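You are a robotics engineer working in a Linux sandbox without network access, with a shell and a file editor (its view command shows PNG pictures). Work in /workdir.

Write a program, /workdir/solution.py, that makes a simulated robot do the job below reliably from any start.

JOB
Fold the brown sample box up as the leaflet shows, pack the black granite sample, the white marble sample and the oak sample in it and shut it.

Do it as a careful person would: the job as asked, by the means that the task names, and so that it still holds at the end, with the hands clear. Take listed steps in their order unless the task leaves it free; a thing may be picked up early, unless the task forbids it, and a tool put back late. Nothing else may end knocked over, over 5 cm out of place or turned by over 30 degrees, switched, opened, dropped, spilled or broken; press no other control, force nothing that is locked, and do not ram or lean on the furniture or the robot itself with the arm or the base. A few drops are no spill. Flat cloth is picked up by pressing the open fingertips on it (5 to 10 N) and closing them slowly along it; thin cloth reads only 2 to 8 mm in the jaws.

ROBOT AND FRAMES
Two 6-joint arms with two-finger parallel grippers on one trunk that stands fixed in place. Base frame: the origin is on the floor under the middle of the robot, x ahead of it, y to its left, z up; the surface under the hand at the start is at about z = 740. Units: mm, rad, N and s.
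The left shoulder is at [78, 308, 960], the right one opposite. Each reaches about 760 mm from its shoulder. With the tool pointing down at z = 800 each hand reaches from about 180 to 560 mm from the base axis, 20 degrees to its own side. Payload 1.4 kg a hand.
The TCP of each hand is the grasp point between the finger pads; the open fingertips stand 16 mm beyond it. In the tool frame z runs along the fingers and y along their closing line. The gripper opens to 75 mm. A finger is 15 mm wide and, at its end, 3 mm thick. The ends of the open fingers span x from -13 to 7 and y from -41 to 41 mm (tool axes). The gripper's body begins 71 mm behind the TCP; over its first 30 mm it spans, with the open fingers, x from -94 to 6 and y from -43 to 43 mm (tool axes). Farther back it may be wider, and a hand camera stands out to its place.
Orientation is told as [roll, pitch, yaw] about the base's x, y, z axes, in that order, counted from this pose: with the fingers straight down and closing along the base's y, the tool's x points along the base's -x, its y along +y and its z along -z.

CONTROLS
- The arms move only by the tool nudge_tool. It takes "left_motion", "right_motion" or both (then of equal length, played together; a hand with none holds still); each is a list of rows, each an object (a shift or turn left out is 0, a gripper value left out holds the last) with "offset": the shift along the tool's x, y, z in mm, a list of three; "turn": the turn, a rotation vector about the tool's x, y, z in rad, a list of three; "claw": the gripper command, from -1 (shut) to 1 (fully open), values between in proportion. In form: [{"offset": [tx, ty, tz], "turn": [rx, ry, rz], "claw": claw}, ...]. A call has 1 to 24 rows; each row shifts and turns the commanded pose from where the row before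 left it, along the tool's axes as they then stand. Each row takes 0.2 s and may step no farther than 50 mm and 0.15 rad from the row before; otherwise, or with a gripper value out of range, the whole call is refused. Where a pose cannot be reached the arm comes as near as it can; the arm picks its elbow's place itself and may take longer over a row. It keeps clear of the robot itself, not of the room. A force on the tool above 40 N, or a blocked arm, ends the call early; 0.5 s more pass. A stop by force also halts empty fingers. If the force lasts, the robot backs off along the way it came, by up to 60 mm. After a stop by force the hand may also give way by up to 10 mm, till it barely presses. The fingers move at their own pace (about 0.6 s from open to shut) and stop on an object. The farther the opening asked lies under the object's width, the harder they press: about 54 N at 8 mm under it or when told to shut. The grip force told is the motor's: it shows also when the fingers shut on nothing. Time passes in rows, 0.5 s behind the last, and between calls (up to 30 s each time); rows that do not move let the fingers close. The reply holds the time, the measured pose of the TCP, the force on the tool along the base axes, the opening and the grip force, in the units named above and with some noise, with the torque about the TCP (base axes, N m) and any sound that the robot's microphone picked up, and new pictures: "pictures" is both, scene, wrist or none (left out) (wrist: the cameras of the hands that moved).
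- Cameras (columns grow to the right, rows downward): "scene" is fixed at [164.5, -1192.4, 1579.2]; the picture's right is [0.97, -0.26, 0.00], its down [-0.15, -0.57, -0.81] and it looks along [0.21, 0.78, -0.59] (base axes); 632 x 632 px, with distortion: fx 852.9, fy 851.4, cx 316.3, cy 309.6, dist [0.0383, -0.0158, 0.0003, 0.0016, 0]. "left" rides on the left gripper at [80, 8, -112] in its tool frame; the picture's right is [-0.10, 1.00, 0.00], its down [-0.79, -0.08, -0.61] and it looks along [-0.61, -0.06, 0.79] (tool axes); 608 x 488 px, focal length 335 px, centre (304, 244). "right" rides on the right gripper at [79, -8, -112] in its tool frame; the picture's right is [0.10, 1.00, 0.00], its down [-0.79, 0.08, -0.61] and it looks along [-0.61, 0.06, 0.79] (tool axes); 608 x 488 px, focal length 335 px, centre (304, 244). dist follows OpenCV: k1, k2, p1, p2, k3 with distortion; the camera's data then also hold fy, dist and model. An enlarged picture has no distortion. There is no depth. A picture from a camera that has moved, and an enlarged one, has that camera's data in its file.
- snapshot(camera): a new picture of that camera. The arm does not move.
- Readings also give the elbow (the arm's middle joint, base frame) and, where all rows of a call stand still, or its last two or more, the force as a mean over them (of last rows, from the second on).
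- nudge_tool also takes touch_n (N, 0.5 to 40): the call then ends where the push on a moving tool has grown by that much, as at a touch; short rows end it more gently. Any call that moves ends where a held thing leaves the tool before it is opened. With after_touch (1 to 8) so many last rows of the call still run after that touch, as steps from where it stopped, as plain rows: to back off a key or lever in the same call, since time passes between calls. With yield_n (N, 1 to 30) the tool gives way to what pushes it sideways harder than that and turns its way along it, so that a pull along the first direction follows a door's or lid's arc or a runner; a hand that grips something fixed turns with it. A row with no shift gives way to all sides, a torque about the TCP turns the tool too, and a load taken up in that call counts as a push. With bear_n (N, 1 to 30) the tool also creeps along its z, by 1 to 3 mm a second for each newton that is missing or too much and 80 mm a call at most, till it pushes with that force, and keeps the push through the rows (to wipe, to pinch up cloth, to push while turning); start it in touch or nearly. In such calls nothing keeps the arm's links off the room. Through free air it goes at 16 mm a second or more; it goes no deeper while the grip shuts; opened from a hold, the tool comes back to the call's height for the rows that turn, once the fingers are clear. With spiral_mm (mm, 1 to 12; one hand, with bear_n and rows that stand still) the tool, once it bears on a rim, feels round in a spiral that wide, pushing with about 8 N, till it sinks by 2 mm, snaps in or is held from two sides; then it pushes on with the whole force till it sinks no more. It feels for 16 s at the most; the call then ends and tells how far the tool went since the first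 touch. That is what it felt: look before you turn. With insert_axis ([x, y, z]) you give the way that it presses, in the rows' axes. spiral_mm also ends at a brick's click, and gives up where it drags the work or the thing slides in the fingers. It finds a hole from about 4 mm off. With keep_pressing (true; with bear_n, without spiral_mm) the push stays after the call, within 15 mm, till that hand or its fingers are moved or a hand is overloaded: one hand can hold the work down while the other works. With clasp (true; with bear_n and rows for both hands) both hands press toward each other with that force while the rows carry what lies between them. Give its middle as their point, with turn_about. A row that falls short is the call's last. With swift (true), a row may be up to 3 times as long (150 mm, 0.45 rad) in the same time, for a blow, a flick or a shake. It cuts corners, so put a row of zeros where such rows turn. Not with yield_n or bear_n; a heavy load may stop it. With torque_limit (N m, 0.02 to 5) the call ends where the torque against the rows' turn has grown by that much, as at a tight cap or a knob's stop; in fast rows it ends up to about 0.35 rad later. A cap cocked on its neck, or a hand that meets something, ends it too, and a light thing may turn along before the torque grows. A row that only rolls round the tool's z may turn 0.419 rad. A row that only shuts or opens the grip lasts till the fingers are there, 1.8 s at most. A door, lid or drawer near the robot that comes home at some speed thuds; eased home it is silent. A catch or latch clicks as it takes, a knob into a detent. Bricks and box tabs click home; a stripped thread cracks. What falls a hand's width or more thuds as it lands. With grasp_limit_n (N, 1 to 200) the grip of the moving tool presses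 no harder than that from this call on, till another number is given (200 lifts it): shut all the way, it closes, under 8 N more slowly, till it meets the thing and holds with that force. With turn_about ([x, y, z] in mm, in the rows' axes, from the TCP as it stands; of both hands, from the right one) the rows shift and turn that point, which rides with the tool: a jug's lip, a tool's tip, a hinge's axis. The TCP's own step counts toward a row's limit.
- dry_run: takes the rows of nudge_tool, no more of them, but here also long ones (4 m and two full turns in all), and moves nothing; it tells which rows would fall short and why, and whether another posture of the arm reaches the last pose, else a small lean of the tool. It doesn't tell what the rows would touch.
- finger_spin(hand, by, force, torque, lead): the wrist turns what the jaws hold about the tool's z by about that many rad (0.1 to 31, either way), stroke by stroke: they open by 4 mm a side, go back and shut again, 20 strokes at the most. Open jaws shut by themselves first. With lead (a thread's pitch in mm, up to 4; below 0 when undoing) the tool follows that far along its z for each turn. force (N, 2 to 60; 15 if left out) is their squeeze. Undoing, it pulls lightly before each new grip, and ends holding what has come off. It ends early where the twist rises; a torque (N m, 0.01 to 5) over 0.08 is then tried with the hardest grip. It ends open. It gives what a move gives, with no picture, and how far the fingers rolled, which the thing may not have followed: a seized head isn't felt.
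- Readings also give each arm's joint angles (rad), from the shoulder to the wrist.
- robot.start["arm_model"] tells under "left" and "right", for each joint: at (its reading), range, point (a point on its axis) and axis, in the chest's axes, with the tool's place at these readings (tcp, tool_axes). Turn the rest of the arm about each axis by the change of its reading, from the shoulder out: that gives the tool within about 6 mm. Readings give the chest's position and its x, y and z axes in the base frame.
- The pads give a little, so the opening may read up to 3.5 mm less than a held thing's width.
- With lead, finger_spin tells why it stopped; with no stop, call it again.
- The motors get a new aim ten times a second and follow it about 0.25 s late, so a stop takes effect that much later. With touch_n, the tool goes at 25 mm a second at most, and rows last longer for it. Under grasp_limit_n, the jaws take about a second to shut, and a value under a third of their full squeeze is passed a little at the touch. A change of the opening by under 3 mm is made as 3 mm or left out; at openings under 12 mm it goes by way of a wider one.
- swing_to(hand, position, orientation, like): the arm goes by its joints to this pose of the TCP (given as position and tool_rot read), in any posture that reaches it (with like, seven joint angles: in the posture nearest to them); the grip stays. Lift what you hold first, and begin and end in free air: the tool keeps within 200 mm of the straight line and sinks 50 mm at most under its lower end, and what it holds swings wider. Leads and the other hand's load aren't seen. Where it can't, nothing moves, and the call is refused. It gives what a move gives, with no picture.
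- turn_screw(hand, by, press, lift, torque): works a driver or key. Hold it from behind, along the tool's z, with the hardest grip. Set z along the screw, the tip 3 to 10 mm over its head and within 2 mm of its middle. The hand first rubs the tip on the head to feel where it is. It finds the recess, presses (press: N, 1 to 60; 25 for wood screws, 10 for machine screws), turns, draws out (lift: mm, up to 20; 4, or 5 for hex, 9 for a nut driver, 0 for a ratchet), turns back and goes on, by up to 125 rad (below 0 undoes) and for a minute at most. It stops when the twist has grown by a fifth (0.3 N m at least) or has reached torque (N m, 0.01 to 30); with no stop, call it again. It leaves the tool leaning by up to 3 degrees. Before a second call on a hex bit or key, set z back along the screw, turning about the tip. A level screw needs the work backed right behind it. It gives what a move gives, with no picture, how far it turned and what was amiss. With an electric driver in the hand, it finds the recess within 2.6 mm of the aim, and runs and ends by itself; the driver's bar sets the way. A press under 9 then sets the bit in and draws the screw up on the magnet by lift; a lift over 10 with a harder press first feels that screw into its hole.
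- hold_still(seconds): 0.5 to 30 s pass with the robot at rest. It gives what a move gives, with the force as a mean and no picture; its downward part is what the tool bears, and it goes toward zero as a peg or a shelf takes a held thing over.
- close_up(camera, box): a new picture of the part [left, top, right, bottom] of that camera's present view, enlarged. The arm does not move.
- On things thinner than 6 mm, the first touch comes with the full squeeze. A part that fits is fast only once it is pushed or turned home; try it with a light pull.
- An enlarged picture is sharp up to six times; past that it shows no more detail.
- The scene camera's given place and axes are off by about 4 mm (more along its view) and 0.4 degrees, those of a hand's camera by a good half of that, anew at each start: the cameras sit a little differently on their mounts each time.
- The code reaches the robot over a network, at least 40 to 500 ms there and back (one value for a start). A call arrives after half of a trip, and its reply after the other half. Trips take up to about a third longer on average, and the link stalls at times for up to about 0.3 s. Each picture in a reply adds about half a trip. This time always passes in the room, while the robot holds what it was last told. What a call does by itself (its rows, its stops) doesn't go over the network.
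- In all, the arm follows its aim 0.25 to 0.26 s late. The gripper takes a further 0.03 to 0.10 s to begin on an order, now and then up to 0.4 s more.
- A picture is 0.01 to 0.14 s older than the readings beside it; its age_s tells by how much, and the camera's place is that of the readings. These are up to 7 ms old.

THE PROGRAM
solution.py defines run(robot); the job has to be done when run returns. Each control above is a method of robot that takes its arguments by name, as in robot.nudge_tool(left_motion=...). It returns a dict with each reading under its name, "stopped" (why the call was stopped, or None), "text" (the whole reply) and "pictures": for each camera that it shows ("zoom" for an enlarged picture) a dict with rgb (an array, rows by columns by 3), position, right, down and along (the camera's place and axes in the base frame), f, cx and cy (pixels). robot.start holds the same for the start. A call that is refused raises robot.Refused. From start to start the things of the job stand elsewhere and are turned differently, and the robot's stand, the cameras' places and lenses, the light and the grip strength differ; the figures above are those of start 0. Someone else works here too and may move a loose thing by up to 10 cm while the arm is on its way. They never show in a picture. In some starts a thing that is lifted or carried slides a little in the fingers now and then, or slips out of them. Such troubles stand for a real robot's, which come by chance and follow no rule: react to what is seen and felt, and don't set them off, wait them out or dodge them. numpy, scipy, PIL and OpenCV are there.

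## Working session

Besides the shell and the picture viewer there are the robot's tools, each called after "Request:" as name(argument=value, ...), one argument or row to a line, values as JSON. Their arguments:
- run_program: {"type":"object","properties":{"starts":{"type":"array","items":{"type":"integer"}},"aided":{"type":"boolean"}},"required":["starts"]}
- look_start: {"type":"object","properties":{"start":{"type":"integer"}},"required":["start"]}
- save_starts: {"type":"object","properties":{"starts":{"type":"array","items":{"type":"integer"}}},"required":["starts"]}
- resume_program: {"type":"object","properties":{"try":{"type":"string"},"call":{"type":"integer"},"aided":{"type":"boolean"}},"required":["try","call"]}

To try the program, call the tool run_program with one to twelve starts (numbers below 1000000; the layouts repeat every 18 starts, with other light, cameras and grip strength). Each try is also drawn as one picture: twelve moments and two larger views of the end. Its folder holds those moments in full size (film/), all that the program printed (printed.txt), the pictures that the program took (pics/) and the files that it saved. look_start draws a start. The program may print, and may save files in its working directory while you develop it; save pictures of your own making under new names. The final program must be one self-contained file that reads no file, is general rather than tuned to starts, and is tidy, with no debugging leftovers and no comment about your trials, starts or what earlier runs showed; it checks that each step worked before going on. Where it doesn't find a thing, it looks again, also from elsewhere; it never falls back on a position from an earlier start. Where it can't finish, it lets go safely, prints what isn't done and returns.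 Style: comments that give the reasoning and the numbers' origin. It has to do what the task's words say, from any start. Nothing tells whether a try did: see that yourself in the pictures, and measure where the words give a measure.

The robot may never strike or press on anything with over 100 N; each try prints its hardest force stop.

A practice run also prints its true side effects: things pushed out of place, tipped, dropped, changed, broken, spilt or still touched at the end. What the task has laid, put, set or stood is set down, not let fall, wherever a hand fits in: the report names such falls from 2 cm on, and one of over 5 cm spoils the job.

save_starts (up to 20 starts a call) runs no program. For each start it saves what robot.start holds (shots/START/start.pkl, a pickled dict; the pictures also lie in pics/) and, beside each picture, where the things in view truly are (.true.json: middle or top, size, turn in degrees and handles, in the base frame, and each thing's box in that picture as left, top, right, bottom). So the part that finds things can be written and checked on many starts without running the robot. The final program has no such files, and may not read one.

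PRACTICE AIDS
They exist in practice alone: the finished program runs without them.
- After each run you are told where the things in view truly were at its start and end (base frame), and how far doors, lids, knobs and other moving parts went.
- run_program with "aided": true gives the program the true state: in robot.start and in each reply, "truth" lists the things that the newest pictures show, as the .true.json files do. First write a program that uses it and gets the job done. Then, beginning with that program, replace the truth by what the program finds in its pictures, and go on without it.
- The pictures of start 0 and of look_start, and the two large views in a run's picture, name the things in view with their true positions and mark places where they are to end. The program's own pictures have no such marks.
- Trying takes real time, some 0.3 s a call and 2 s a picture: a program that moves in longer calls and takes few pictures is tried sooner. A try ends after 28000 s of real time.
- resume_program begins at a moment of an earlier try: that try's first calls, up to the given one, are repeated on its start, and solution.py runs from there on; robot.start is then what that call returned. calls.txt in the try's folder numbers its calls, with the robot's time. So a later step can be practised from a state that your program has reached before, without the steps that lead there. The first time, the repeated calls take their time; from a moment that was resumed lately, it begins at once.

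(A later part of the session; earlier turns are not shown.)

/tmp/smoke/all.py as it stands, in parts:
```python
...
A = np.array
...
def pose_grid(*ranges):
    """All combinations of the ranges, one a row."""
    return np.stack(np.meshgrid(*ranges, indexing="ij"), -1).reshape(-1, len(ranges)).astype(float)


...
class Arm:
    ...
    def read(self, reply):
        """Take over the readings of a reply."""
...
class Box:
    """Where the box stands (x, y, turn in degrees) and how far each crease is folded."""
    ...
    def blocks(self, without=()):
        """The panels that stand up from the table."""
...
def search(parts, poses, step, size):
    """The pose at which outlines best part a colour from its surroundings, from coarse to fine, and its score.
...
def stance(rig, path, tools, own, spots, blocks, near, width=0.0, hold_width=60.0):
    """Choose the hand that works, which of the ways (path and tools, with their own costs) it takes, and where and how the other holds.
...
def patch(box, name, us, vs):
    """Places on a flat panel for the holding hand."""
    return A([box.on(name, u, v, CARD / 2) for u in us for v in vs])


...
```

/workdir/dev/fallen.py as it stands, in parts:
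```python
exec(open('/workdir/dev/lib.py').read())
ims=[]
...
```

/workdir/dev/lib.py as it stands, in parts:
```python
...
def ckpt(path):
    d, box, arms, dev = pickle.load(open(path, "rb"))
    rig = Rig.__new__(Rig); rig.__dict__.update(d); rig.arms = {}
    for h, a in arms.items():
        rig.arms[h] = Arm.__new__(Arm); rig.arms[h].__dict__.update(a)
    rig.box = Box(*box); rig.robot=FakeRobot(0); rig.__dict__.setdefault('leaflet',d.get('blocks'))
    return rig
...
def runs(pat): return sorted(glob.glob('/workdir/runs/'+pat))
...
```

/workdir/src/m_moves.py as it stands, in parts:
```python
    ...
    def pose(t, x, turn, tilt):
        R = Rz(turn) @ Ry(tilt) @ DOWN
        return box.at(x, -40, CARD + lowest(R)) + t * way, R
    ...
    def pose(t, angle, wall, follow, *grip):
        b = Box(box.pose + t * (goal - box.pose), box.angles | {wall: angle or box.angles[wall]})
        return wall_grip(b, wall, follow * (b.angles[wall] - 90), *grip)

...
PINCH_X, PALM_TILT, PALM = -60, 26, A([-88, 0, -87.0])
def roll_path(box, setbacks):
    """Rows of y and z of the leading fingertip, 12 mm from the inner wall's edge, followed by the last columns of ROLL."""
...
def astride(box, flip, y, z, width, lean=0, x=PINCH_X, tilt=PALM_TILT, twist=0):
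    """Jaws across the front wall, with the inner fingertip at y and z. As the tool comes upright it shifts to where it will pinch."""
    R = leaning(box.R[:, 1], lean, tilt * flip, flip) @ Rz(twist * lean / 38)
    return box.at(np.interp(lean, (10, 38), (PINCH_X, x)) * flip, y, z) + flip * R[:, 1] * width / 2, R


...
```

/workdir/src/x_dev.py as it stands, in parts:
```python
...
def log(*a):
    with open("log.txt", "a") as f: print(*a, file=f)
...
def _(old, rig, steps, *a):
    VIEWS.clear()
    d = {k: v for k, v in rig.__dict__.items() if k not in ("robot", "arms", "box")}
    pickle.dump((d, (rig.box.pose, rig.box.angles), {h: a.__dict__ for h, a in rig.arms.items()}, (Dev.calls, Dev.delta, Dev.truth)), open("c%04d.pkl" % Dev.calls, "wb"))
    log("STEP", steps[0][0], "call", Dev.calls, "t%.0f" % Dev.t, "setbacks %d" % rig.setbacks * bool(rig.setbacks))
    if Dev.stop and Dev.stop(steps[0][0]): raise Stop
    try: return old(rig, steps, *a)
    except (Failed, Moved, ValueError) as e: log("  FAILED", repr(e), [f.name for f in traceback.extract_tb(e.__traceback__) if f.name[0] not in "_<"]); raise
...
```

```bash
cd /workdir; cp -r src src_v17; awk '/^STEP white sample/{p=1} /^STEP oak/{p=0} p' runs/080_start114/log.txt | sed 's/array//g' | cut -c1-150
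```

```text
STEP white sample call 712 t1317 
    choose left 1 (0, 0, 0, -1, -1)
     714 t1320  l(49,222,85.4) e(1,1,-3) w74.7 g0 F-1  box(-4,-0,-0)^0
  sample white [412.2 110.  139.5] ([420.0, 117.0, 762.0], 138.0)
     716 t1322  l(53,218,42.0) e(2,2,1) w74.7 g0 F3  box(-4,-0,-0)^0
     717 t1324  l(52,216,9.8) e(1,1,7) w74.6 g0 F7  box(-4,-0,-0)^0
     718 t1326  l(53,216,13.0) e(2,0,-1) w74.7 g0 F-4  box(-4,-0,-0)^0
     719 t1327  l(53,215,13.1) e(2,0,-1) w49.8 g53 F-0  box(-4,-0,-0)^0
     720 t1329  l(55,214,78.3) e(4,-1,-7) w49.8 g53 F-5  box(-4,-0,-0)^0
     722 t1331  l(-20,52,78.0) e(-1,-1,-3) w49.8 g54 F-2  box(-4,-0,-0)^0
  FAKE DROP 53.4849488278815
     723 t1333  l(-20,52,78.0) e(-1,-2,-3) w58.7 g0 F-1  box(-4,-0,-0)^0
     724 t1335  l(-20,52,78.0) e(-1,-2,-3) w0.0 g38 F1  box(-4,-0,-0)^0
  FAILED Failed('it has slipped out of the jaws') ['do_step', 'pack', 'set_down', 'holding']
     728 t1337  l(-11,54,213.5) e(4,0,2) w75.0 g0 F-2  box(-4,-0,-0)^0
  look 729 lrl [0.88, 0.88, 0.98] [ 354.1 -104.7   -1. ]  | err [ 0.7 -0.2  0.4] lid3 nw-3 fw-4 cpu0.5
STEP white sample call 729 t1337 setbacks 1
     731 t1340  l(-39,60,142.4) e(0,1,-3) w75.0 g0 F2 
     734 t1343  l(-182,55,182.2) e(0,1,-1) w75.0 g0 F2 
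     737 t1347  l(-81,102,157.9) e(-110,5,33) w75.0 g0 F-2 
     738 t1350  l(28,98,124.3) e(-0,1,-1) w75.0 g0 F-2 
  fallen white (([-25.6,  -0.7,  13. ]), ([338.2, -99.4, 753. ]), ([0.7, 0.3])) ([337.0, -100.0, 753.0], 180) cpu2.5
     741 t1356  l(-25,114,80.9) e(-4,17,-34) w75.0 g0 F-2 
     742 t1360  l(-21,97,111.9) e(-0,0,-3) w75.0 g0 F-2 
     745 t1363  l(-135,71,185.7) e(2,1,2) w75.0 g0 F1 
  fallen white (([-22.9,  -1.3,  11.6]), ([ 340.8, -100.1,  751.6]), ([0.4, 0. ])) ([337.0, -100.0, 753.0], 180) cpu4.0
    choose right 1 (0, 0, 0, 1, 1)
     748 t1372  l(-90,483,158.6) e(2,-0,-1) w75.0 g0 F-2 
     750 t1376  r(-26,0,87.7) e(-3,2,-2) w65.0 g0 F2 
     751 t1378  r(-25,0,58.4) e(-2,2,-1) w65.0 g0 F2 
     752 t1380  r(-24,-0,5.4) e(-1,1,1) w65.0 g0 F3 
     753 t1381  r(-22,0,9.6) e(0,2,0) w65.0 g0 F-3 
     754 t1383  r(-23,-0,9.9) e(-0,1,1) w49.4 g53 F2 
     755 t1385  r(-24,-1,79.2) e(-1,0,-6) w49.4 g53 F-5 
     757 t1386  r(-40,22,75.3) e(-2,-2,-5) w49.4 g53 F-1 
     758 t1388  r(-40,21,9.1) e(-2,-3,8) w49.4 g53 F7 
     759 t1390  r(-38,22,3.2) e(-0,-2,2) w59.5 g0 F3 
     760 t1392  r(-34,26,111.4) e(4,2,1) w59.5 g0 F-4 
  sample white [313.8 -82.8   0. ] ([320.0, -79.0, 753.0], 179.0)
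    glance r [ 2.4  4.2 -0.1] 0.94
```

```bash
cd /workdir && awk '/^STEP front wall/{p=1} /^STEP far wing/{p=0} p' runs/080_start114/log.txt | grep -v "stance\|choose" | sed 's/  */ /g' | cut -c1-170 | head -110
```

```text
STEP front wall call 345 t636 
 site [ 356.1 -207.8 -13.1] [ 366.1 -207.8 11.9] [125, 22] [0, 9, 0]
 347 t639 r(103,-34,74.8) e(-2,-4,-1) w39.7 g0 F-1 
 glance r [-1.7 2.5 0. ] 0.98
 349 t640 r(94,-33,21.6) e(-1,-3,0) w39.7 g0 F2 
 350 t645 r(94,-32,19.5) e(-1,-2,-2) w2.6 g13 F1 fs80
 351 t649 r(101,7,19.0) e(-5,-4,-2) w2.7 g12 F2 fs91 box(3,-2,24)^0
 352 t650 r(102,7,19.1) e(-5,-4,-2) w39.7 g0 F2 fs83 box(3,-2,24)^0
 353 t652 r(107,10,72.3) e(0,-1,-3) w39.7 g0 F-4 box(3,-2,24)^0
 356 t654 r(39,-5,157.5) e(-1,0,0) w74.7 g0 F2 box(-8,2,-1)^0
 look 357 rr [0.95, 0.98] [ 360.6 -207.2 10.6] fs81 | err [ 3.2 0.4 -0. ] top4 ffe9 ns-3 cpu0.4
STEP front wall call 357 t654 
 site [ 360.6 -207.2 10.6] [ 360.6 -207.2 10.6] [33, 33] [0, 9, 0]
 359 t660 r(13,-52,110.5) e(13,14,38) w39.7 g0 F4 box(-3,0,0)^0
 360 t662 r(-0,-66,73.7) e(-0,0,1) w39.7 g0 F3 box(-3,0,0)^0
 362 t667 l(117,418,74.7) e(97,230,5) w0.0 g37 F3 box(-3,0,0)^0
 363 t670 l(20,189,67.7) e(-0,1,-2) w0.0 g37 F4 box(-3,0,0)^0
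 glance l [-1.9 1.6 -0.1] 0.98
 365 t672 r(1,-67,9.9) e(-1,1,-0) w39.7 g0 F3 
 366 t674 r(2,-67,1.0) e(1,1,2) w39.7 g0 F4 
 367 t675 r(3,-67,0.5) e(1,-0,1) w39.5 g0 F18 
 368 t677 l(19,193,6.2) e(-1,1,-1) w0.0 g37 F5 
 369 t682 l(26,99,67.4) e(-34,24,43) w55.5 g0 F4 front78 top27 inner10 fs80 ffe87
 370 t686 l(57,63,52.2) e(-3,-12,28) w28.3 g2 F11 front92 top44 inner45 fs82 ffe107 nfe108
 371 t690 l(56,95,31.8) e(-4,30,-14) w45.8 g2 F3 front33 inner37 ffe87 nfe91
 372 t692 l(57,110,15.6) e(-3,40,-10) w37.1 g2 F6 front14 inner38 ffe54 ns84 nfe90
 373 t694 l(57,115,14.7) e(-3,45,-1) w27.5 g1 F1 top47 fs79 ffe43 nfe82 SLIP
 374 t695 l(58,114,14.2) e(-2,44,-1) w27.8 g4 F8 r(3,-68,0.1) e(1,-1,0) w39.5 g0 F20 
 FAILED Failed("the inner wall doesn't turn down") ['do_step', 'roll_front', 'click_home']
 375 t696 swing 
 376 t696 swing 
 377 t698 l(57,117,14.1) e(-0,1,0) w27.4 g1 F3 top45 nfe80
 378 t700 l(58,120,14.8) e(1,3,1) w49.6 g1 F1 front17 top33 inner31 fs77 ffe49 ns86 nfe87 box(-2,-3,-1)^0
 379 t702 l(60,117,120.2) e(3,1,0) w49.4 g0 F-4 front30 top24 inner22 fs71 ffe66 ns82 box(-2,-3,-1)^0
 380 t703 r(2,-67,0.9) e(0,0,0) w39.7 g0 F2 box(-2,-3,-1)^0
 381 t704 r(1,-71,1.6) e(-1,-3,1) w61.4 g0 F3 
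 382 t707 r(3,-71,118.2) e(1,-4,-2) w61.6 g0 F-4 
 386 t712 l(39,141,103.9) e(-1,2,-4) w75.0 g0 F0 
 look 387 lrl [0.92, 0.91, 0.91] [ 360.9 -203.6 10.4] front29 top23 inner25 fs70 ns82 | err [ 3.5 0.9 -0.3] inner3 ffe21 nfe4 cpu5.2
STEP front wall call 387 t712 setbacks 1
 site [ 360.9 -203.6 10.4] [ 380.9 -173.6 20.4] [28, 7] [9, 41, 0]
 389 t723 l(115,395,145.5) e(99,-196,-15) w75.0 g0 F0 box(-4,-0,0)^0
 390 t726 l(15,589,160.2) e(-0,-1,0) w75.0 g0 F1 box(-4,-0,0)^0
 392 t731 r(-101,-30,75.8) e(0,-0,-0) w39.7 g0 F-0 box(-4,-0,0)^0
 glance r [-5.5 -1.1 0.1] 0.95
 394 t733 r(-100,-32,21.4) e(-5,-2,0) w39.7 g0 F3 
 395 t737 r(-94,-30,20.4) e(0,-0,-1) w2.6 g13 F3 
 396 t741 r(-52,-20,21.5) e(1,-1,0) w2.7 g13 F2 ns91 box(33,23,8)^0
 397 t742 r(-55,-21,21.7) e(-2,-1,0) w39.7 g0 F2 ns83 box(33,23,8)^0
 398 t744 r(-52,-20,74.1) e(1,-1,-1) w39.7 g0 F-3 box(33,23,8)^0
 401 t747 r(-64,6,118.5) e(1,0,-0) w74.7 g0 F0 
 look 402 rr [0.95, 0.92] [ 383.7 -175.6 18.7] ns80 | err [0.3 0.9 0.1] inner3 ffe21 ns-3 nfe4 cpu0.7
STEP front wall call 402 t747 setbacks 1
 404 t751 r(-37,-39,102.0) e(-37,27,29) w39.7 g0 F-1 
 405 t755 r(-2,-66,71.3) e(-2,0,-2) w39.7 g0 F0 
 407 t759 l(171,342,137.5) e(151,154,68) w0.0 g40 F4 
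 408 t763 l(20,190,67.6) e(-0,2,-2) w0.0 g40 F3 
 glance l [-0. -0.3 -0.1] 0.98
 410 t765 r(0,-65,9.6) e(0,0,-0) w39.7 g0 F3 
 411 t767 r(1,-65,1.0) e(1,1,2) w39.7 g0 F4 
 412 t768 r(2,-65,0.4) e(1,-0,1) w39.7 g0 F19 
 413 t770 l(22,189,13.3) e(2,-3,6) w0.0 g40 F5 
 414 t774 l(15,80,48.6) e(-45,4,24) w56.2 g0 F4 front90 top30 inner26 ffe101 nfe93
 415 t779 l(42,64,50.1) e(-18,-12,26) w29.1 g2 F13 front93 top44 inner48 fs83 ffe111 nfe112
 416 t782 l(54,63,48.1) e(-6,-3,4) w45.3 g0 F7 front85 top51 inner53 ffe89 ns84 nfe92
 417 t786 l(54,63,47.8) e(-6,-3,6) w45.3 g1 F8 nfe90
 418 t789 l(54,64,47.3) e(-6,-2,6) w45.1 g1 F8 front83 inner56
 419 t793 l(54,64,48.1) e(-6,-2,7) w45.1 g0 F7 top50 nfe89
 420 t796 l(47,79,6.5) e(-13,13,-36) w45.1 g0 F3 front88 top63 inner97 fs88 ns88 ! stopped in row 13 (left hand): the force on the tool passed its limit at 60 N (the read
 FAILED Failed('the move was cut short') ['do_step', 'roll_front', 'press_past_ears', 'play']
 421 t797 swing 
 422 t798 swing 
 423 t799 l(47,80,5.1) e(0,-0,0) w45.3 g1 F1 
 424 t800 l(48,77,5.8) e(2,-2,1) w67.4 g0 F-0 front85 top51 inner82
 425 t803 l(49,78,117.9) e(3,-1,-2) w67.4 g0 F-2 front51 top33 inner53 fs83 ffe85 ns82
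 426 t804 r(1,-65,1.1) e(-0,0,0) w39.7 g0 F4 
 427 t805 r(1,-65,1.1) e(0,0,0) w61.6 g0 F2 box(-1,-5,0)^0
 428 t808 r(2,-65,118.1) e(1,0,-2) w61.6 g0 F-4 box(-1,-5,0)^0
 432 t810 r(-174,-157,160.9) e(-1,0,1) w61.6 g0 F1 box(-1,-5,0)^0
 434 t813 l(35,110,141.2) e(0,1,-3) w75.0 g0 F1 box(-1,-5,0)^0
 437 t819 l(-9,88,124.7) e(-1,1,-4) w75.0 g0 F1 box(-1,-5,0)^0
 look 438 lrll [0.96, 0.99, 0.98, 0.99] [ 386.9 -179.4 18.5] front51 top19 inner70 fs81 ns78 | err [ 2.5 1.2 -0.1] top-14 inner16 ffe3 ns-4 cpu11.0
STEP front wall call 438 t819 setbacks 2
 440 t829 r(-32,-65,72.4) e(-2,1,-2) w39.7 g0 F0 
 442 t832 l(46,113,90.8) e(-1,2,-5) w75.0 g0 F-2 
 glance l [-1.5 1.2 -0.1] 0.99
 444 t834 r(-29,-67,11.7) e(0,1,0) w39.7 g0 F2 
 445 t836 r(-28,-68,3.5) e(1,-0,3) w39.7 g0 F3 
 446 t837 r(-25,-68,1.4) e(3,-0,-1) w39.7 g0 F17 
 447 t839 l(46,114,34.9) e(-2,-1,2) w75.0 g0 F4 top40 inner64
 448 t844 l(49,63,57.5) e(-11,-7,31) w72.2 g1 F0 front76 top33 inner53 ffe87
 449 t848 l(57,66,38.5) e(-3,-5,13) w29.3 g4 F7 front91 top35 inner84 ffe93 nfe93
 450 t851 l(59,66,23.1) e(-1,-2,-9) w41.3 g0 F2 front88 top47 inner90 fs85 ffe89 ns85 nfe89
 451 t854 l(60,68,22.4) e(0,-2,1) w26.2 g4 F1 front89 top50 inner98 SLIP
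 452 t854 l(60,69,21.9) e(-0,-1,1) w26.2 g3 F1 r(-25,-68,1.1) e(3,-0,-1) w39.7 g0 F19 fs86 ns86
 453 t857 l(61,67,26.5) e(1,-3,6) w31.4 g2 F2 front88 top52 inner89
 454 t858 l(62,66,24.9) e(2,-4,14) w31.4 g2 F7 inner91
 455 t859 l(63,67,25.9) e(3,-3,8) w26.9 g3 F13 front89 top55 inner93 ffe90 nfe90
 456 t861 l(62,68,23.3) e(2,-2,6) w26.7 g2 F26 front88 top70 inner80 fs87 ns87
 457 t864 l(62,65,22.2) e(2,-5,5) w36.6 g0 F24 top72 inner66 ffe89 nfe89
 458 t865 l(62,64,26.2) e(2,-6,4) w36.8 g1 F0 front86 top62 inner76
 459 t867 l(63,76,27.7) e(3,-2,6) w9.3 g17 F-1 front90 top71 inner109
 460 t869 l(63,76,26.1) e(4,-2,8) w8.6 g35 F17 
 461 t870 l(63,75,26.0) e(3,-2,9) w8.6 g35 F25 
 462 t872 l(60,75,22.8) e(0,-3,6) w8.6 g50 F26 
 463 t874 l(59,70,21.1) e(-0,-7,4) w21.4 g0 F25 top70
 464 t876 l(62,71,26.6) e(2,-7,5) w21.8 g1 F0 front88 top60 inner95
 465 t878 l(62,76,26.1) e(2,-2,4) w8.5 g33 F0 front90 top65 inner115
 466 t880 l(63,76,24.5) e(3,-2,7) w8.5 g32 F18 
 467 t881 l(62,77,23.4) e(2,-1,6) w8.5 g32 F26 
```

```bash
cd /workdir && cat > dev/slips.py <<'E'
import sys,re,glob
sys.path.insert(0,'/workdir/dev'); from lg import blocks
for f in sorted(glob.glob('/workdir/runs/%s/log.txt'%sys.argv[1])):
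    for b in blocks(f):
        if ' sample call' not in b[0] or any('FAKE' in l for l in b): continue
        L=[(re.search(r'[lr]\(.*?\)',l)[0],float(re.search(r' w([\d.]+)',l)[1]),float(re.search(r' g([\d.]+)',l)[1])) for l in b if re.search(r' w[\d.]+ g',l)]
        for a,c in zip(L,L[1:]):
            if 44<a[1]<64 and a[2]>30 and c[1]<30: print(f[14:26],b[0][5:22],a[0],'->',c[0])
E
python3 dev/slips.py '0[78][036790]*'; cat dev/rolls.py | head -30; python3 dev/rolls.py '080*' | cut -c1-230
```

```text
073_start53/ oak sample call 5 l(90,217,17.7) -> l(89,217,86.5)
077_start77/ black sample call l(50,187,12.6) -> l(49,187,79.3)
077_start77/ oak sample call 8 l(208,245,82.1) -> l(140,133,79.6)
077_start81/ black sample call l(-31,186,13.7) -> l(-30,185,84.8)
079_start94/ white sample call l(257,247,14.7) -> l(260,246,89.7)
080_start119 oak sample call 6 l(147,222,16.1) -> l(148,221,85.7)
080_start123 oak sample call 5 l(212,157,82.7) -> l(93,16,85.0)
import sys,re,glob
sys.path.insert(0,'/workdir/dev'); from lg import blocks
# rolls.py glob maxcall [first]
for f in sorted(glob.glob('/workdir/runs/%s/log.txt'%sys.argv[1])):
    ang={'ffe':0,'nfe':0}
    for b in blocks(f):
        roll=b[0].startswith('STEP front wall') and any('stance' in l for l in b) and not any('choose' in l for l in b); seq=[]; k=-99
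        a0=dict(ang)
        for l in b:
            if 'glance' in l: k=0
            if 'FAILED' in l: seq.append(l.split("'")[1][-12:]); k+=1000
            if l.startswith('     '):
                k+=1; new=re.findall(r' ([a-z]{2,})(-?\d+)(?= |$)',l)
                for n,v in new: ang[n]=int(v)
                x=re.search(r'\((.*?)\) e\((.*?)\) w([\d.]+) g(-?\d+) F(-?\d+)',l)
                if x and 6<=k<=int(sys.argv[2]): seq.append('(%s w%.0f g%s F%s)%s'%(','.join('%.0f'%float(v) for v in x[1].split(',')),float(x[3]),x[4],x[5],'/'.join(str(ang.get(n,0)) for n in ('front','top','inner')))+('e%d,%d'%(ang['ffe'],ang['nfe']))*(max(ang['ffe'],ang['nfe'])>92)+'CLICK'*('click' in l))
        if roll:
            print(f.split('start')[1].split('/')[0],b[0].split()[4],' '.join('%s%d'%(n,a0.get(n,0)) for n in ('top','inner','fs','ns','ffe','nfe')),*seq,'n%d'%(k%1000),'CLICK'*('click' in ''.join(b)))
            if len(sys.argv)>3: breakTraceback (most recent call last):
  File "/workdir/dev/rolls.py", line 16, in <module>
    if x and 6<=k<=int(sys.argv[2]): seq.append('(%s w%.0f g%s F%s)%s'%(','.join('%.0f'%float(v) for v in x[1].split(',')),float(x[3]),x[4],x[5],'/'.join(str(ang.get(n,0)) for n in ('front','top','inner')))+('e%d,%d'%(ang['ffe'],ang['nfe']))*(max(ang['ffe'],ang['nfe'])>92)+'CLICK'*('click' in l))
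                       ~~~~~~~~^^^
IndexError: list index out of range
```

```bash
cd /workdir && python3 dev/rolls.py '080*' 8 | sed 's/ g[-0-9]*//g' | cut -c1-215; echo; python3 dev/rolls.py '079*' 7 | sed 's/ g[-0-9]*//g' | cut -c1-180
```

```text
108 343 top12 inner-1 fs83 ns80 ffe79 nfe90 (66,66,45 w30 F8)91/33/78e94,94 (65,64,40 w44 F3)89/37/80 (60,63,24 w42 F2)88/42/94 t click") [ n82 CLICK
108 453 top47 inner65 fs83 ns82 ffe87 nfe86 (-56,67,40 w29 F7)90/36/90 (-55,73,18 w42 F0)88/60/90 (-57,70,8 w27 F2)88/60/97 n23 CLICK
109 323 top12 inner-1 fs82 ns80 ffe82 nfe90 (-57,60,54 w29 F11)92/58/26e107,107 (-59,63,48 w45 F4)91/58/42e97,97 (-56,64,28 w45 F1)91/82/46e93,93 n40 CLICK
111 355 top-1 inner12 fs80 ns82 ffe88 nfe90 (-40,61,52 w31 F16)93/34/57e111,114 (-59,60,46 w45 F5)91/34/72e94,94 (-60,62,41 w45 F5)91/30/84e94,94 n29 CLICK
112 360 top17 inner0 fs84 ns83 ffe84 nfe91 (-62,67,42 w29 F9)91/65/54e94,94 (-62,67,34 w43 F3)91/77/49e93,94 (-59,68,24 w38 F2)87/87/53 n34 CLICK
114 357 top10 inner2 fs83 ns83 ffe79 nfe92 (57,63,52 w28 F11)92/44/45e107,108 (56,95,32 w46 F3)33/44/37 (57,110,16 w37 F6)14/44/38 urn down") [ n19 CLICK
114 402 top24 inner22 fs71 ns83 ffe66 nfe87 (42,64,50 w29 F13)93/44/48e111,112 (54,63,48 w45 F7)85/51/53 (54,63,48 w45 F8)85/51/53 as cut short n22 
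114 438 top33 inner53 fs83 ns82 ffe85 nfe89 (57,66,38 w29 F7)91/35/84e93,93 (59,66,23 w41 F2)88/47/90 (60,68,22 w26 F1)89/50/98 as cut short n60 CLICK
115 338 top11 inner1 fs82 ns83 ffe77 nfe89 (62,67,42 w30 F7)91/38/74e94,94 (63,65,35 w44 F4)91/40/80e94,94 (63,67,31 w40 F4)90/38/90 the wall") [ n22 CLICK
115 371 top22 inner59 fs80 ns81 ffe87 nfe89 (63,64,48 w30 F9)91/19/82e96,97 (64,83,26 w45 F2)5/36/108 (64,85,22 w29 F5)15/39/120 urn down") [ n15 CLICK
115 395 top22 inner66 fs82 ns83 ffe86 nfe86 (63,66,39 w30 F6)90/27/95 (62,73,20 w42 F1)88/36/112 (64,68,11 w28 F1)88/36/117 as cut short n18 CLICK
115 446 top22 inner69 fs82 ns83 ffe87 nfe88 (40,66,37 w28 F3)90/27/102 (42,66,34 w30 F6)90/27/102 (50,65,20 w39 F2)89/33/108 n72 CLICK
116 375 top1 inner12 fs82 ns82 ffe87 nfe89 (65,64,48 w30 F8)92/36/59e101,102 (66,64,44 w44 F4)92/40/65e95,95 (65,66,38 w44 F4)92/38/78e94,94 t click") [ n83 CLICK
116 485 top43 inner67 fs82 ns82 ffe87 nfe86 (65,66,38 w29 F8)90/34/90 (61,74,20 w41 F-0)88/56/95 (63,69,19 w27 F4)88/57/95 n29 CLICK
117 379 top13 inner0 fs82 ns82 ffe81 nfe93 (-35,63,52 w30 F13)92/48/43e106,106 (-56,61,42 w45 F3)91/58/50e95,96 (-59,67,31 w42 F4)91/70/59e94,94 n33 CLICK
119 318 top15 inner0 fs83 ns83 ffe80 nfe85 (-61,66,44 w30 F10)91/38/76e94,94 (-61,65,40 w44 F4)91/42/76e94,94 (-61,66,35 w42 F5)91/40/87e94,94 n29 CLICK
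123 327 top14 inner-1 fs83 ns83 ffe78 nfe90 (-60,66,43 w30 F10)91/39/78e94,94 (-61,64,38 w44 F4)91/39/81e94,94 (-61,65,32 w41 F4)89/39/90 n27 CLICK
124 376 top14 inner-1 fs83 ns82 ffe80 nfe90 (-61,67,40 w29 F8)89/40/84 (-63,64,37 w42 F5)91/38/84e93,93 (-63,65,35 w39 F4)89/37/90 n26 CLICK
125 372 top15 inner0 fs82 ns80 ffe85 nfe92 out of reach n905 
125 386 top15 inner0 fs82 ns80 ffe85 nfe92 (-61,63,50 w30 F10)92/60/32e109,109 (-61,70,49 w45 F6)92/60/40e97,97 (-59,67,31 w45 F3)91/82/45e94,94 n31 CLICK

100 361 top14 inner0 fs80 ns82 ffe76 nfe88 (68,58,54 w29 F9)92/62/21e108,108 (65,63,52 w45 F4)91/69/24e98,98 n51 CLICK
101 333 top12 inner-1 fs83 ns80 ffe80 nfe89 (-31,64,51 w31 F12)92/56/35e110,111 (-54,57,54 w45 F9)88/61/32e94,94 ts on an ear n21 
101 392 top38 inner15 fs83 ns80 ffe87 nfe89 (-58,69,42 w30 F6)91/70/45e95,95 (-59,64,50 w44 F9)87/62/37 ts on an ear n20 
101 436 top39 inner21 fs83 ns80 ffe87 nfe89 (-44,70,28 w27 F4)88/92/49 (-50,68,22 w34 F4)88/89/50 n45 CLICK
102 344 top12 inner-1 fs80 ns84 ffe80 nfe92 (-64,63,50 w30 F12)92/58/34e105,106 (-66,65,48 w44 F5)92/58/42e97,97 n35 CLICK
103 344 top14 inner0 fs84 ns81 ffe77 nfe87 (-33,62,50 w31 F11)92/44/49e104,104 (-57,59,54 w45 F8)82/51/46 ts on an ear n21 
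103 376 top27 inner31 fs84 ns81 ffe88 nfe87 (-29,69,35 w29 F6)90/44/82e93,93 (-49,67,34 w40 F3)88/44/80 n27 CLICK
104 376 top12 inner0 fs82 ns82 ffe82 nfe91 (-63,64,52 w30 F10)92/60/30e109,110 (-63,64,47 w46 F4)92/62/40e96,97 n46 CLICK
107 436 top11 inner0 fs82 ns81 ffe89 nfe92 (-60,61,52 w28 F11)92/65/21e108,108 (-59,65,48 w45 F5)92/74/24e97,98 n33 CLICK
90 324 top14 inner0 fs82 ns80 ffe79 nfe85 (50,58,54 w29 F11)93/58/25e113,113 (54,57,50 w46 F5)89/68/27e95,95 ts on an ear n21 
90 369 top43 inner12 fs82 ns80 ffe86 nfe85 (-41,71,31 w27 F6)89/92/44 (-49,67,22 w36 F2)89/95/42 n47 CLICK
92 314 top16 inner0 fs84 ns82 ffe80 nfe92 (-28,62,47 w31 F13)92/43/53e104,105 (-51,60,47 w45 F7)86/52/49 ts on an ear n21 
92 346 top27 inner28 fs83 ns81 ffe89 nfe92 (-35,69,36 w30 F9)91/41/82e94,93 (-46,67,31 w40 F4)91/45/80e92,93 n27 CLICK
93 442 top10 inner2 fs83 ns82 ffe78 nfe90 (-30,60,48 w31 F14)92/43/51e106,108 (-53,61,37 w45 F4)91/50/65e94,94 n29 CLICK
94 439 top11 inner-1 fs82 ns80 ffe89 nfe92 (-61,61,53 w29 F12)92/70/14e111,111 (-61,65,48 w45 F5)92/82/15e98,98 n38 CLICK
95 332 top19 inner0 fs83 ns82 ffe81 nfe90 (-29,63,50 w29 F13)92/60/27e107,108 (-50,61,48 w45 F9)89/67/29e95,95 as cut short n22 
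95 364 top43 inner13 fs83 ns81 ffe87 nfe89 (-45,69,24 w28 F5)87/97/47 (-45,68,24 w28 F6)89/97/47 n38 CLICK
97 355 top12 inner0 fs83 ns84 ffe79 nfe87 (64,66,43 w30 F8)91/39/66e97,97 (65,64,37 w44 F4)91/45/68e94,94 n60 CLICK
```

```bash
cd /workdir; cat > dev/t.py <<'E'
exec(open('/workdir/dev/lib.py').read())
sys.path.insert(0,'/workdir/dev'); from lg import blocks
def rollcost(rig,box,flips=(1,),xs=(-60,)):
    path = roll_path(box, 0)
    options = pose_grid(flips, xs, (-20, -10, 0, 10, 20), (-20, 0, 20))
    table = [[astride(box, flip, *k[:4], *way) for k in path[[0, 5, 7, 9, 11]]] + [astride(box, flip, 56, 20, 28)] for flip, *way in options]
    ps, Rs = A([[p for p, R in row] for row in table]), A([[R for p, R in row] for row in table])
    c,h,k,_=stance(rig, ps, Rs, np.abs(options[:, 1:] - [PINCH_X, 0, 0]) @ [0.15, 0.4, 0.3], patch(box, "base", (-66, -50), (-30, 0, 30)), [], box.blocks(["front", "top", "inner"]), 45, 40)
    return c,options[k]
if sys.argv[1]=='a':
  for f in runs('079*/log.txt')+runs('080*/log.txt'):
    for b in blocks(f):
        if b[0].startswith('STEP front wall') and any('glance' in l for l in b) and not any('choose' in l for l in b):
            rig=ckpt(f.replace('log.txt','c%04d.pkl'%int(b[0].split()[4])))
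            print(f[23:26],rig.box.pose.round(),*['%.0f %s'%(c,o.astype(int)) for c,o in (rollcost(rig,rig.box,(1,-1),(-60,-20,30)),rollcost(rig,rig.box))],'F'*any('FAILED' in l for l in b)); break
else:
  rig=ckpt('/workdir/runs/080_start123/c0327.pkl'); rig.samples={}; rig.leaflet=[]; rig.firm[:]=200; rig.clear[:]=200
  for a in rig.arms.values(): a.cal[:]=0
  for y in (-250,-200,-150,-100,-30,50):
    print(y,' | '.join(' '.join('%3.0f'%min(999,rollcost(rig,Box([x,y,t],rig.box.angles))[0]) for t in (0,7,14,21,28)) for x in (290,320,350,380,410)))
E
export OMP_NUM_THREADS=1; python3 dev/t.py b > /tmp/b.txt & python3 dev/t.py a | sed 's/  */ /g'; wait; cat /tmp/b.txt
```

```text
100 [ 340. -192. 11.] 51 [ -1 -60 20 -20] 902 [ 1 -60 20 0] 
101 [ 330. -130. 9.] 68 [ 1 -20 20 0] 68 [ 1 -60 20 -20] F
102 [330. -57. 9.] 55 [ 1 -60 20 0] 55 [ 1 -60 20 0] 
103 [ 358. -125. 15.] 55 [ 1 -20 20 0] 158 [ 1 -60 20 20] F
104 [395. -91. 17.] 45 [ 1 -60 10 0] 45 [ 1 -60 10 0] 
107 [394. -94. 15.] 91 [ 1 -60 10 0] 91 [ 1 -60 10 0] 
90/ [ 385. -189. 15.] 69 [ -1 -20 20 0] 1283 [ 1 -60 -10 0] F
92/ [338. -70. 9.] 51 [ 1 -20 10 0] 54 [ 1 -60 20 0] F
93/ [336. -80. 10.] 49 [ 1 -20 10 0] 49 [ 1 -60 20 -20] 
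94/ [364. -80. 12.] 44 [ 1 -60 20 0] 44 [ 1 -60 20 0] 
95/ [ 301. -148. 6.] 53 [ 1 -20 10 -20] 140 [ 1 -60 20 20] F
97/ [ 287. -209. 13.] 38 [ -1 -60 0 0] 190 [ 1 -60 20 -20] 
108 [ 383. -199. 19.] 58 [ -1 -60 20 0] 1194 [ 1 -60 -10 0] F
109 [ 339. -115. 10.] 73 [ 1 -60 20 0] 73 [ 1 -60 20 0] 
111 [319. -77. 13.] 52 [ 1 -20 20 0] 251 [ 1 -60 20 -20] 
112 [338. -58. 10.] 46 [ 1 -60 20 0] 46 [ 1 -60 20 0] 
114 [ 361. -207. 11.] 63 [ -1 -20 20 0] 1308 [ 1 -60 -10 0] F
115 [ 289. -204. 14.] 49 [ -1 -60 0 0] 222 [ 1 -60 20 -20] F
116 [ 289. -203. 3.] 115 [ -1 -60 0 -20] 276 [ 1 -60 20 0] F
117 [ 291. -147. 5.] 53 [ 1 -20 20 20] 254 [ 1 -60 20 20] 
119 [332. -99. 8.] 54 [ 1 -60 20 0] 54 [ 1 -60 20 0] 
123 [351. -97. 11.] 47 [ 1 -60 20 0] 47 [ 1 -60 20 0] 
124 [331. -60. 6.] 45 [ 1 -60 20 0] 45 [ 1 -60 20 0] 
125 [386. -97. 14.] 125 [ 1 -60 10 0] 129 [ 1 -60 10 0] 
-250 999 999 999 770 945 | 999 999 999 999 842 | 999 999 999 999 999 | 999 999 999 999 999 | 999 999 999 999 999
-200 780 167 300 618 917 | 999 859 166 290 581 | 999 999 963 258 287 | 999 999 999 999 823 | 999 999 999 999 999
-150  40 184 319 620 893 |  72  43 180 312 579 | 810  91  42 149 310 | 999 948 199  51  81 | 999 999 999 836  79
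-100  42 197 334 623 904 |  34  45 192 327 580 |  38  33  41 162 322 | 192  54  28  43  93 | 999 784  80  36  44
-30  51 218 345 627 935 |  45  49 202 337 588 |  31  31  40 173 335 |  23  25  28  41 103 |  75  23  21  28  42
50  51 216 345 632 892 |  44  44 202 335 583 |  32  33  39 174 338 |  24  26  31  39 107 |  21  24  23  30  41
```

```bash
cd /workdir; wc -l src/*; cat dev/e.py; cat mk.sh fin.sh
```

```text
    96 src/a_geo.py
   196 src/b_arm.py
   195 src/c_rig.py
    80 src/d_box.py
   246 src/e_vis.py
   163 src/f_survey.py
   162 src/g_room.py
   137 src/h_track.py
   103 src/k_stance.py
    98 src/l_site.py
   558 src/m_moves.py
   136 src/n_pack.py
   155 src/w_flow.py
   174 src/x_dev.py
  2499 total


def run(robot):
    global PATIENCE
    PATIENCE = 7
    Dev.stop = lambda what: Dev.t > 2100
    rng = np.random.default_rng(int(robot.start["pictures"]["left"]["rgb"].sum()))
    Dev.drop = rng.choice([0, 1, 1, 1, 2]), rng.uniform(35, 150)
    dev_run(robot)
#!/bin/bash
cd /workdir; cat src/[a-w]_*.py src/x_dev.py ${1:-dev/e.py} > solution.py; python3 -c "import ast;ast.parse(open('solution.py').read())"
cd /workdir; cat src/[a-w]_*.py > solution.py; python3 -c "import ast;ast.parse(open(\"solution.py\").read())"; wc -l solution.py
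```

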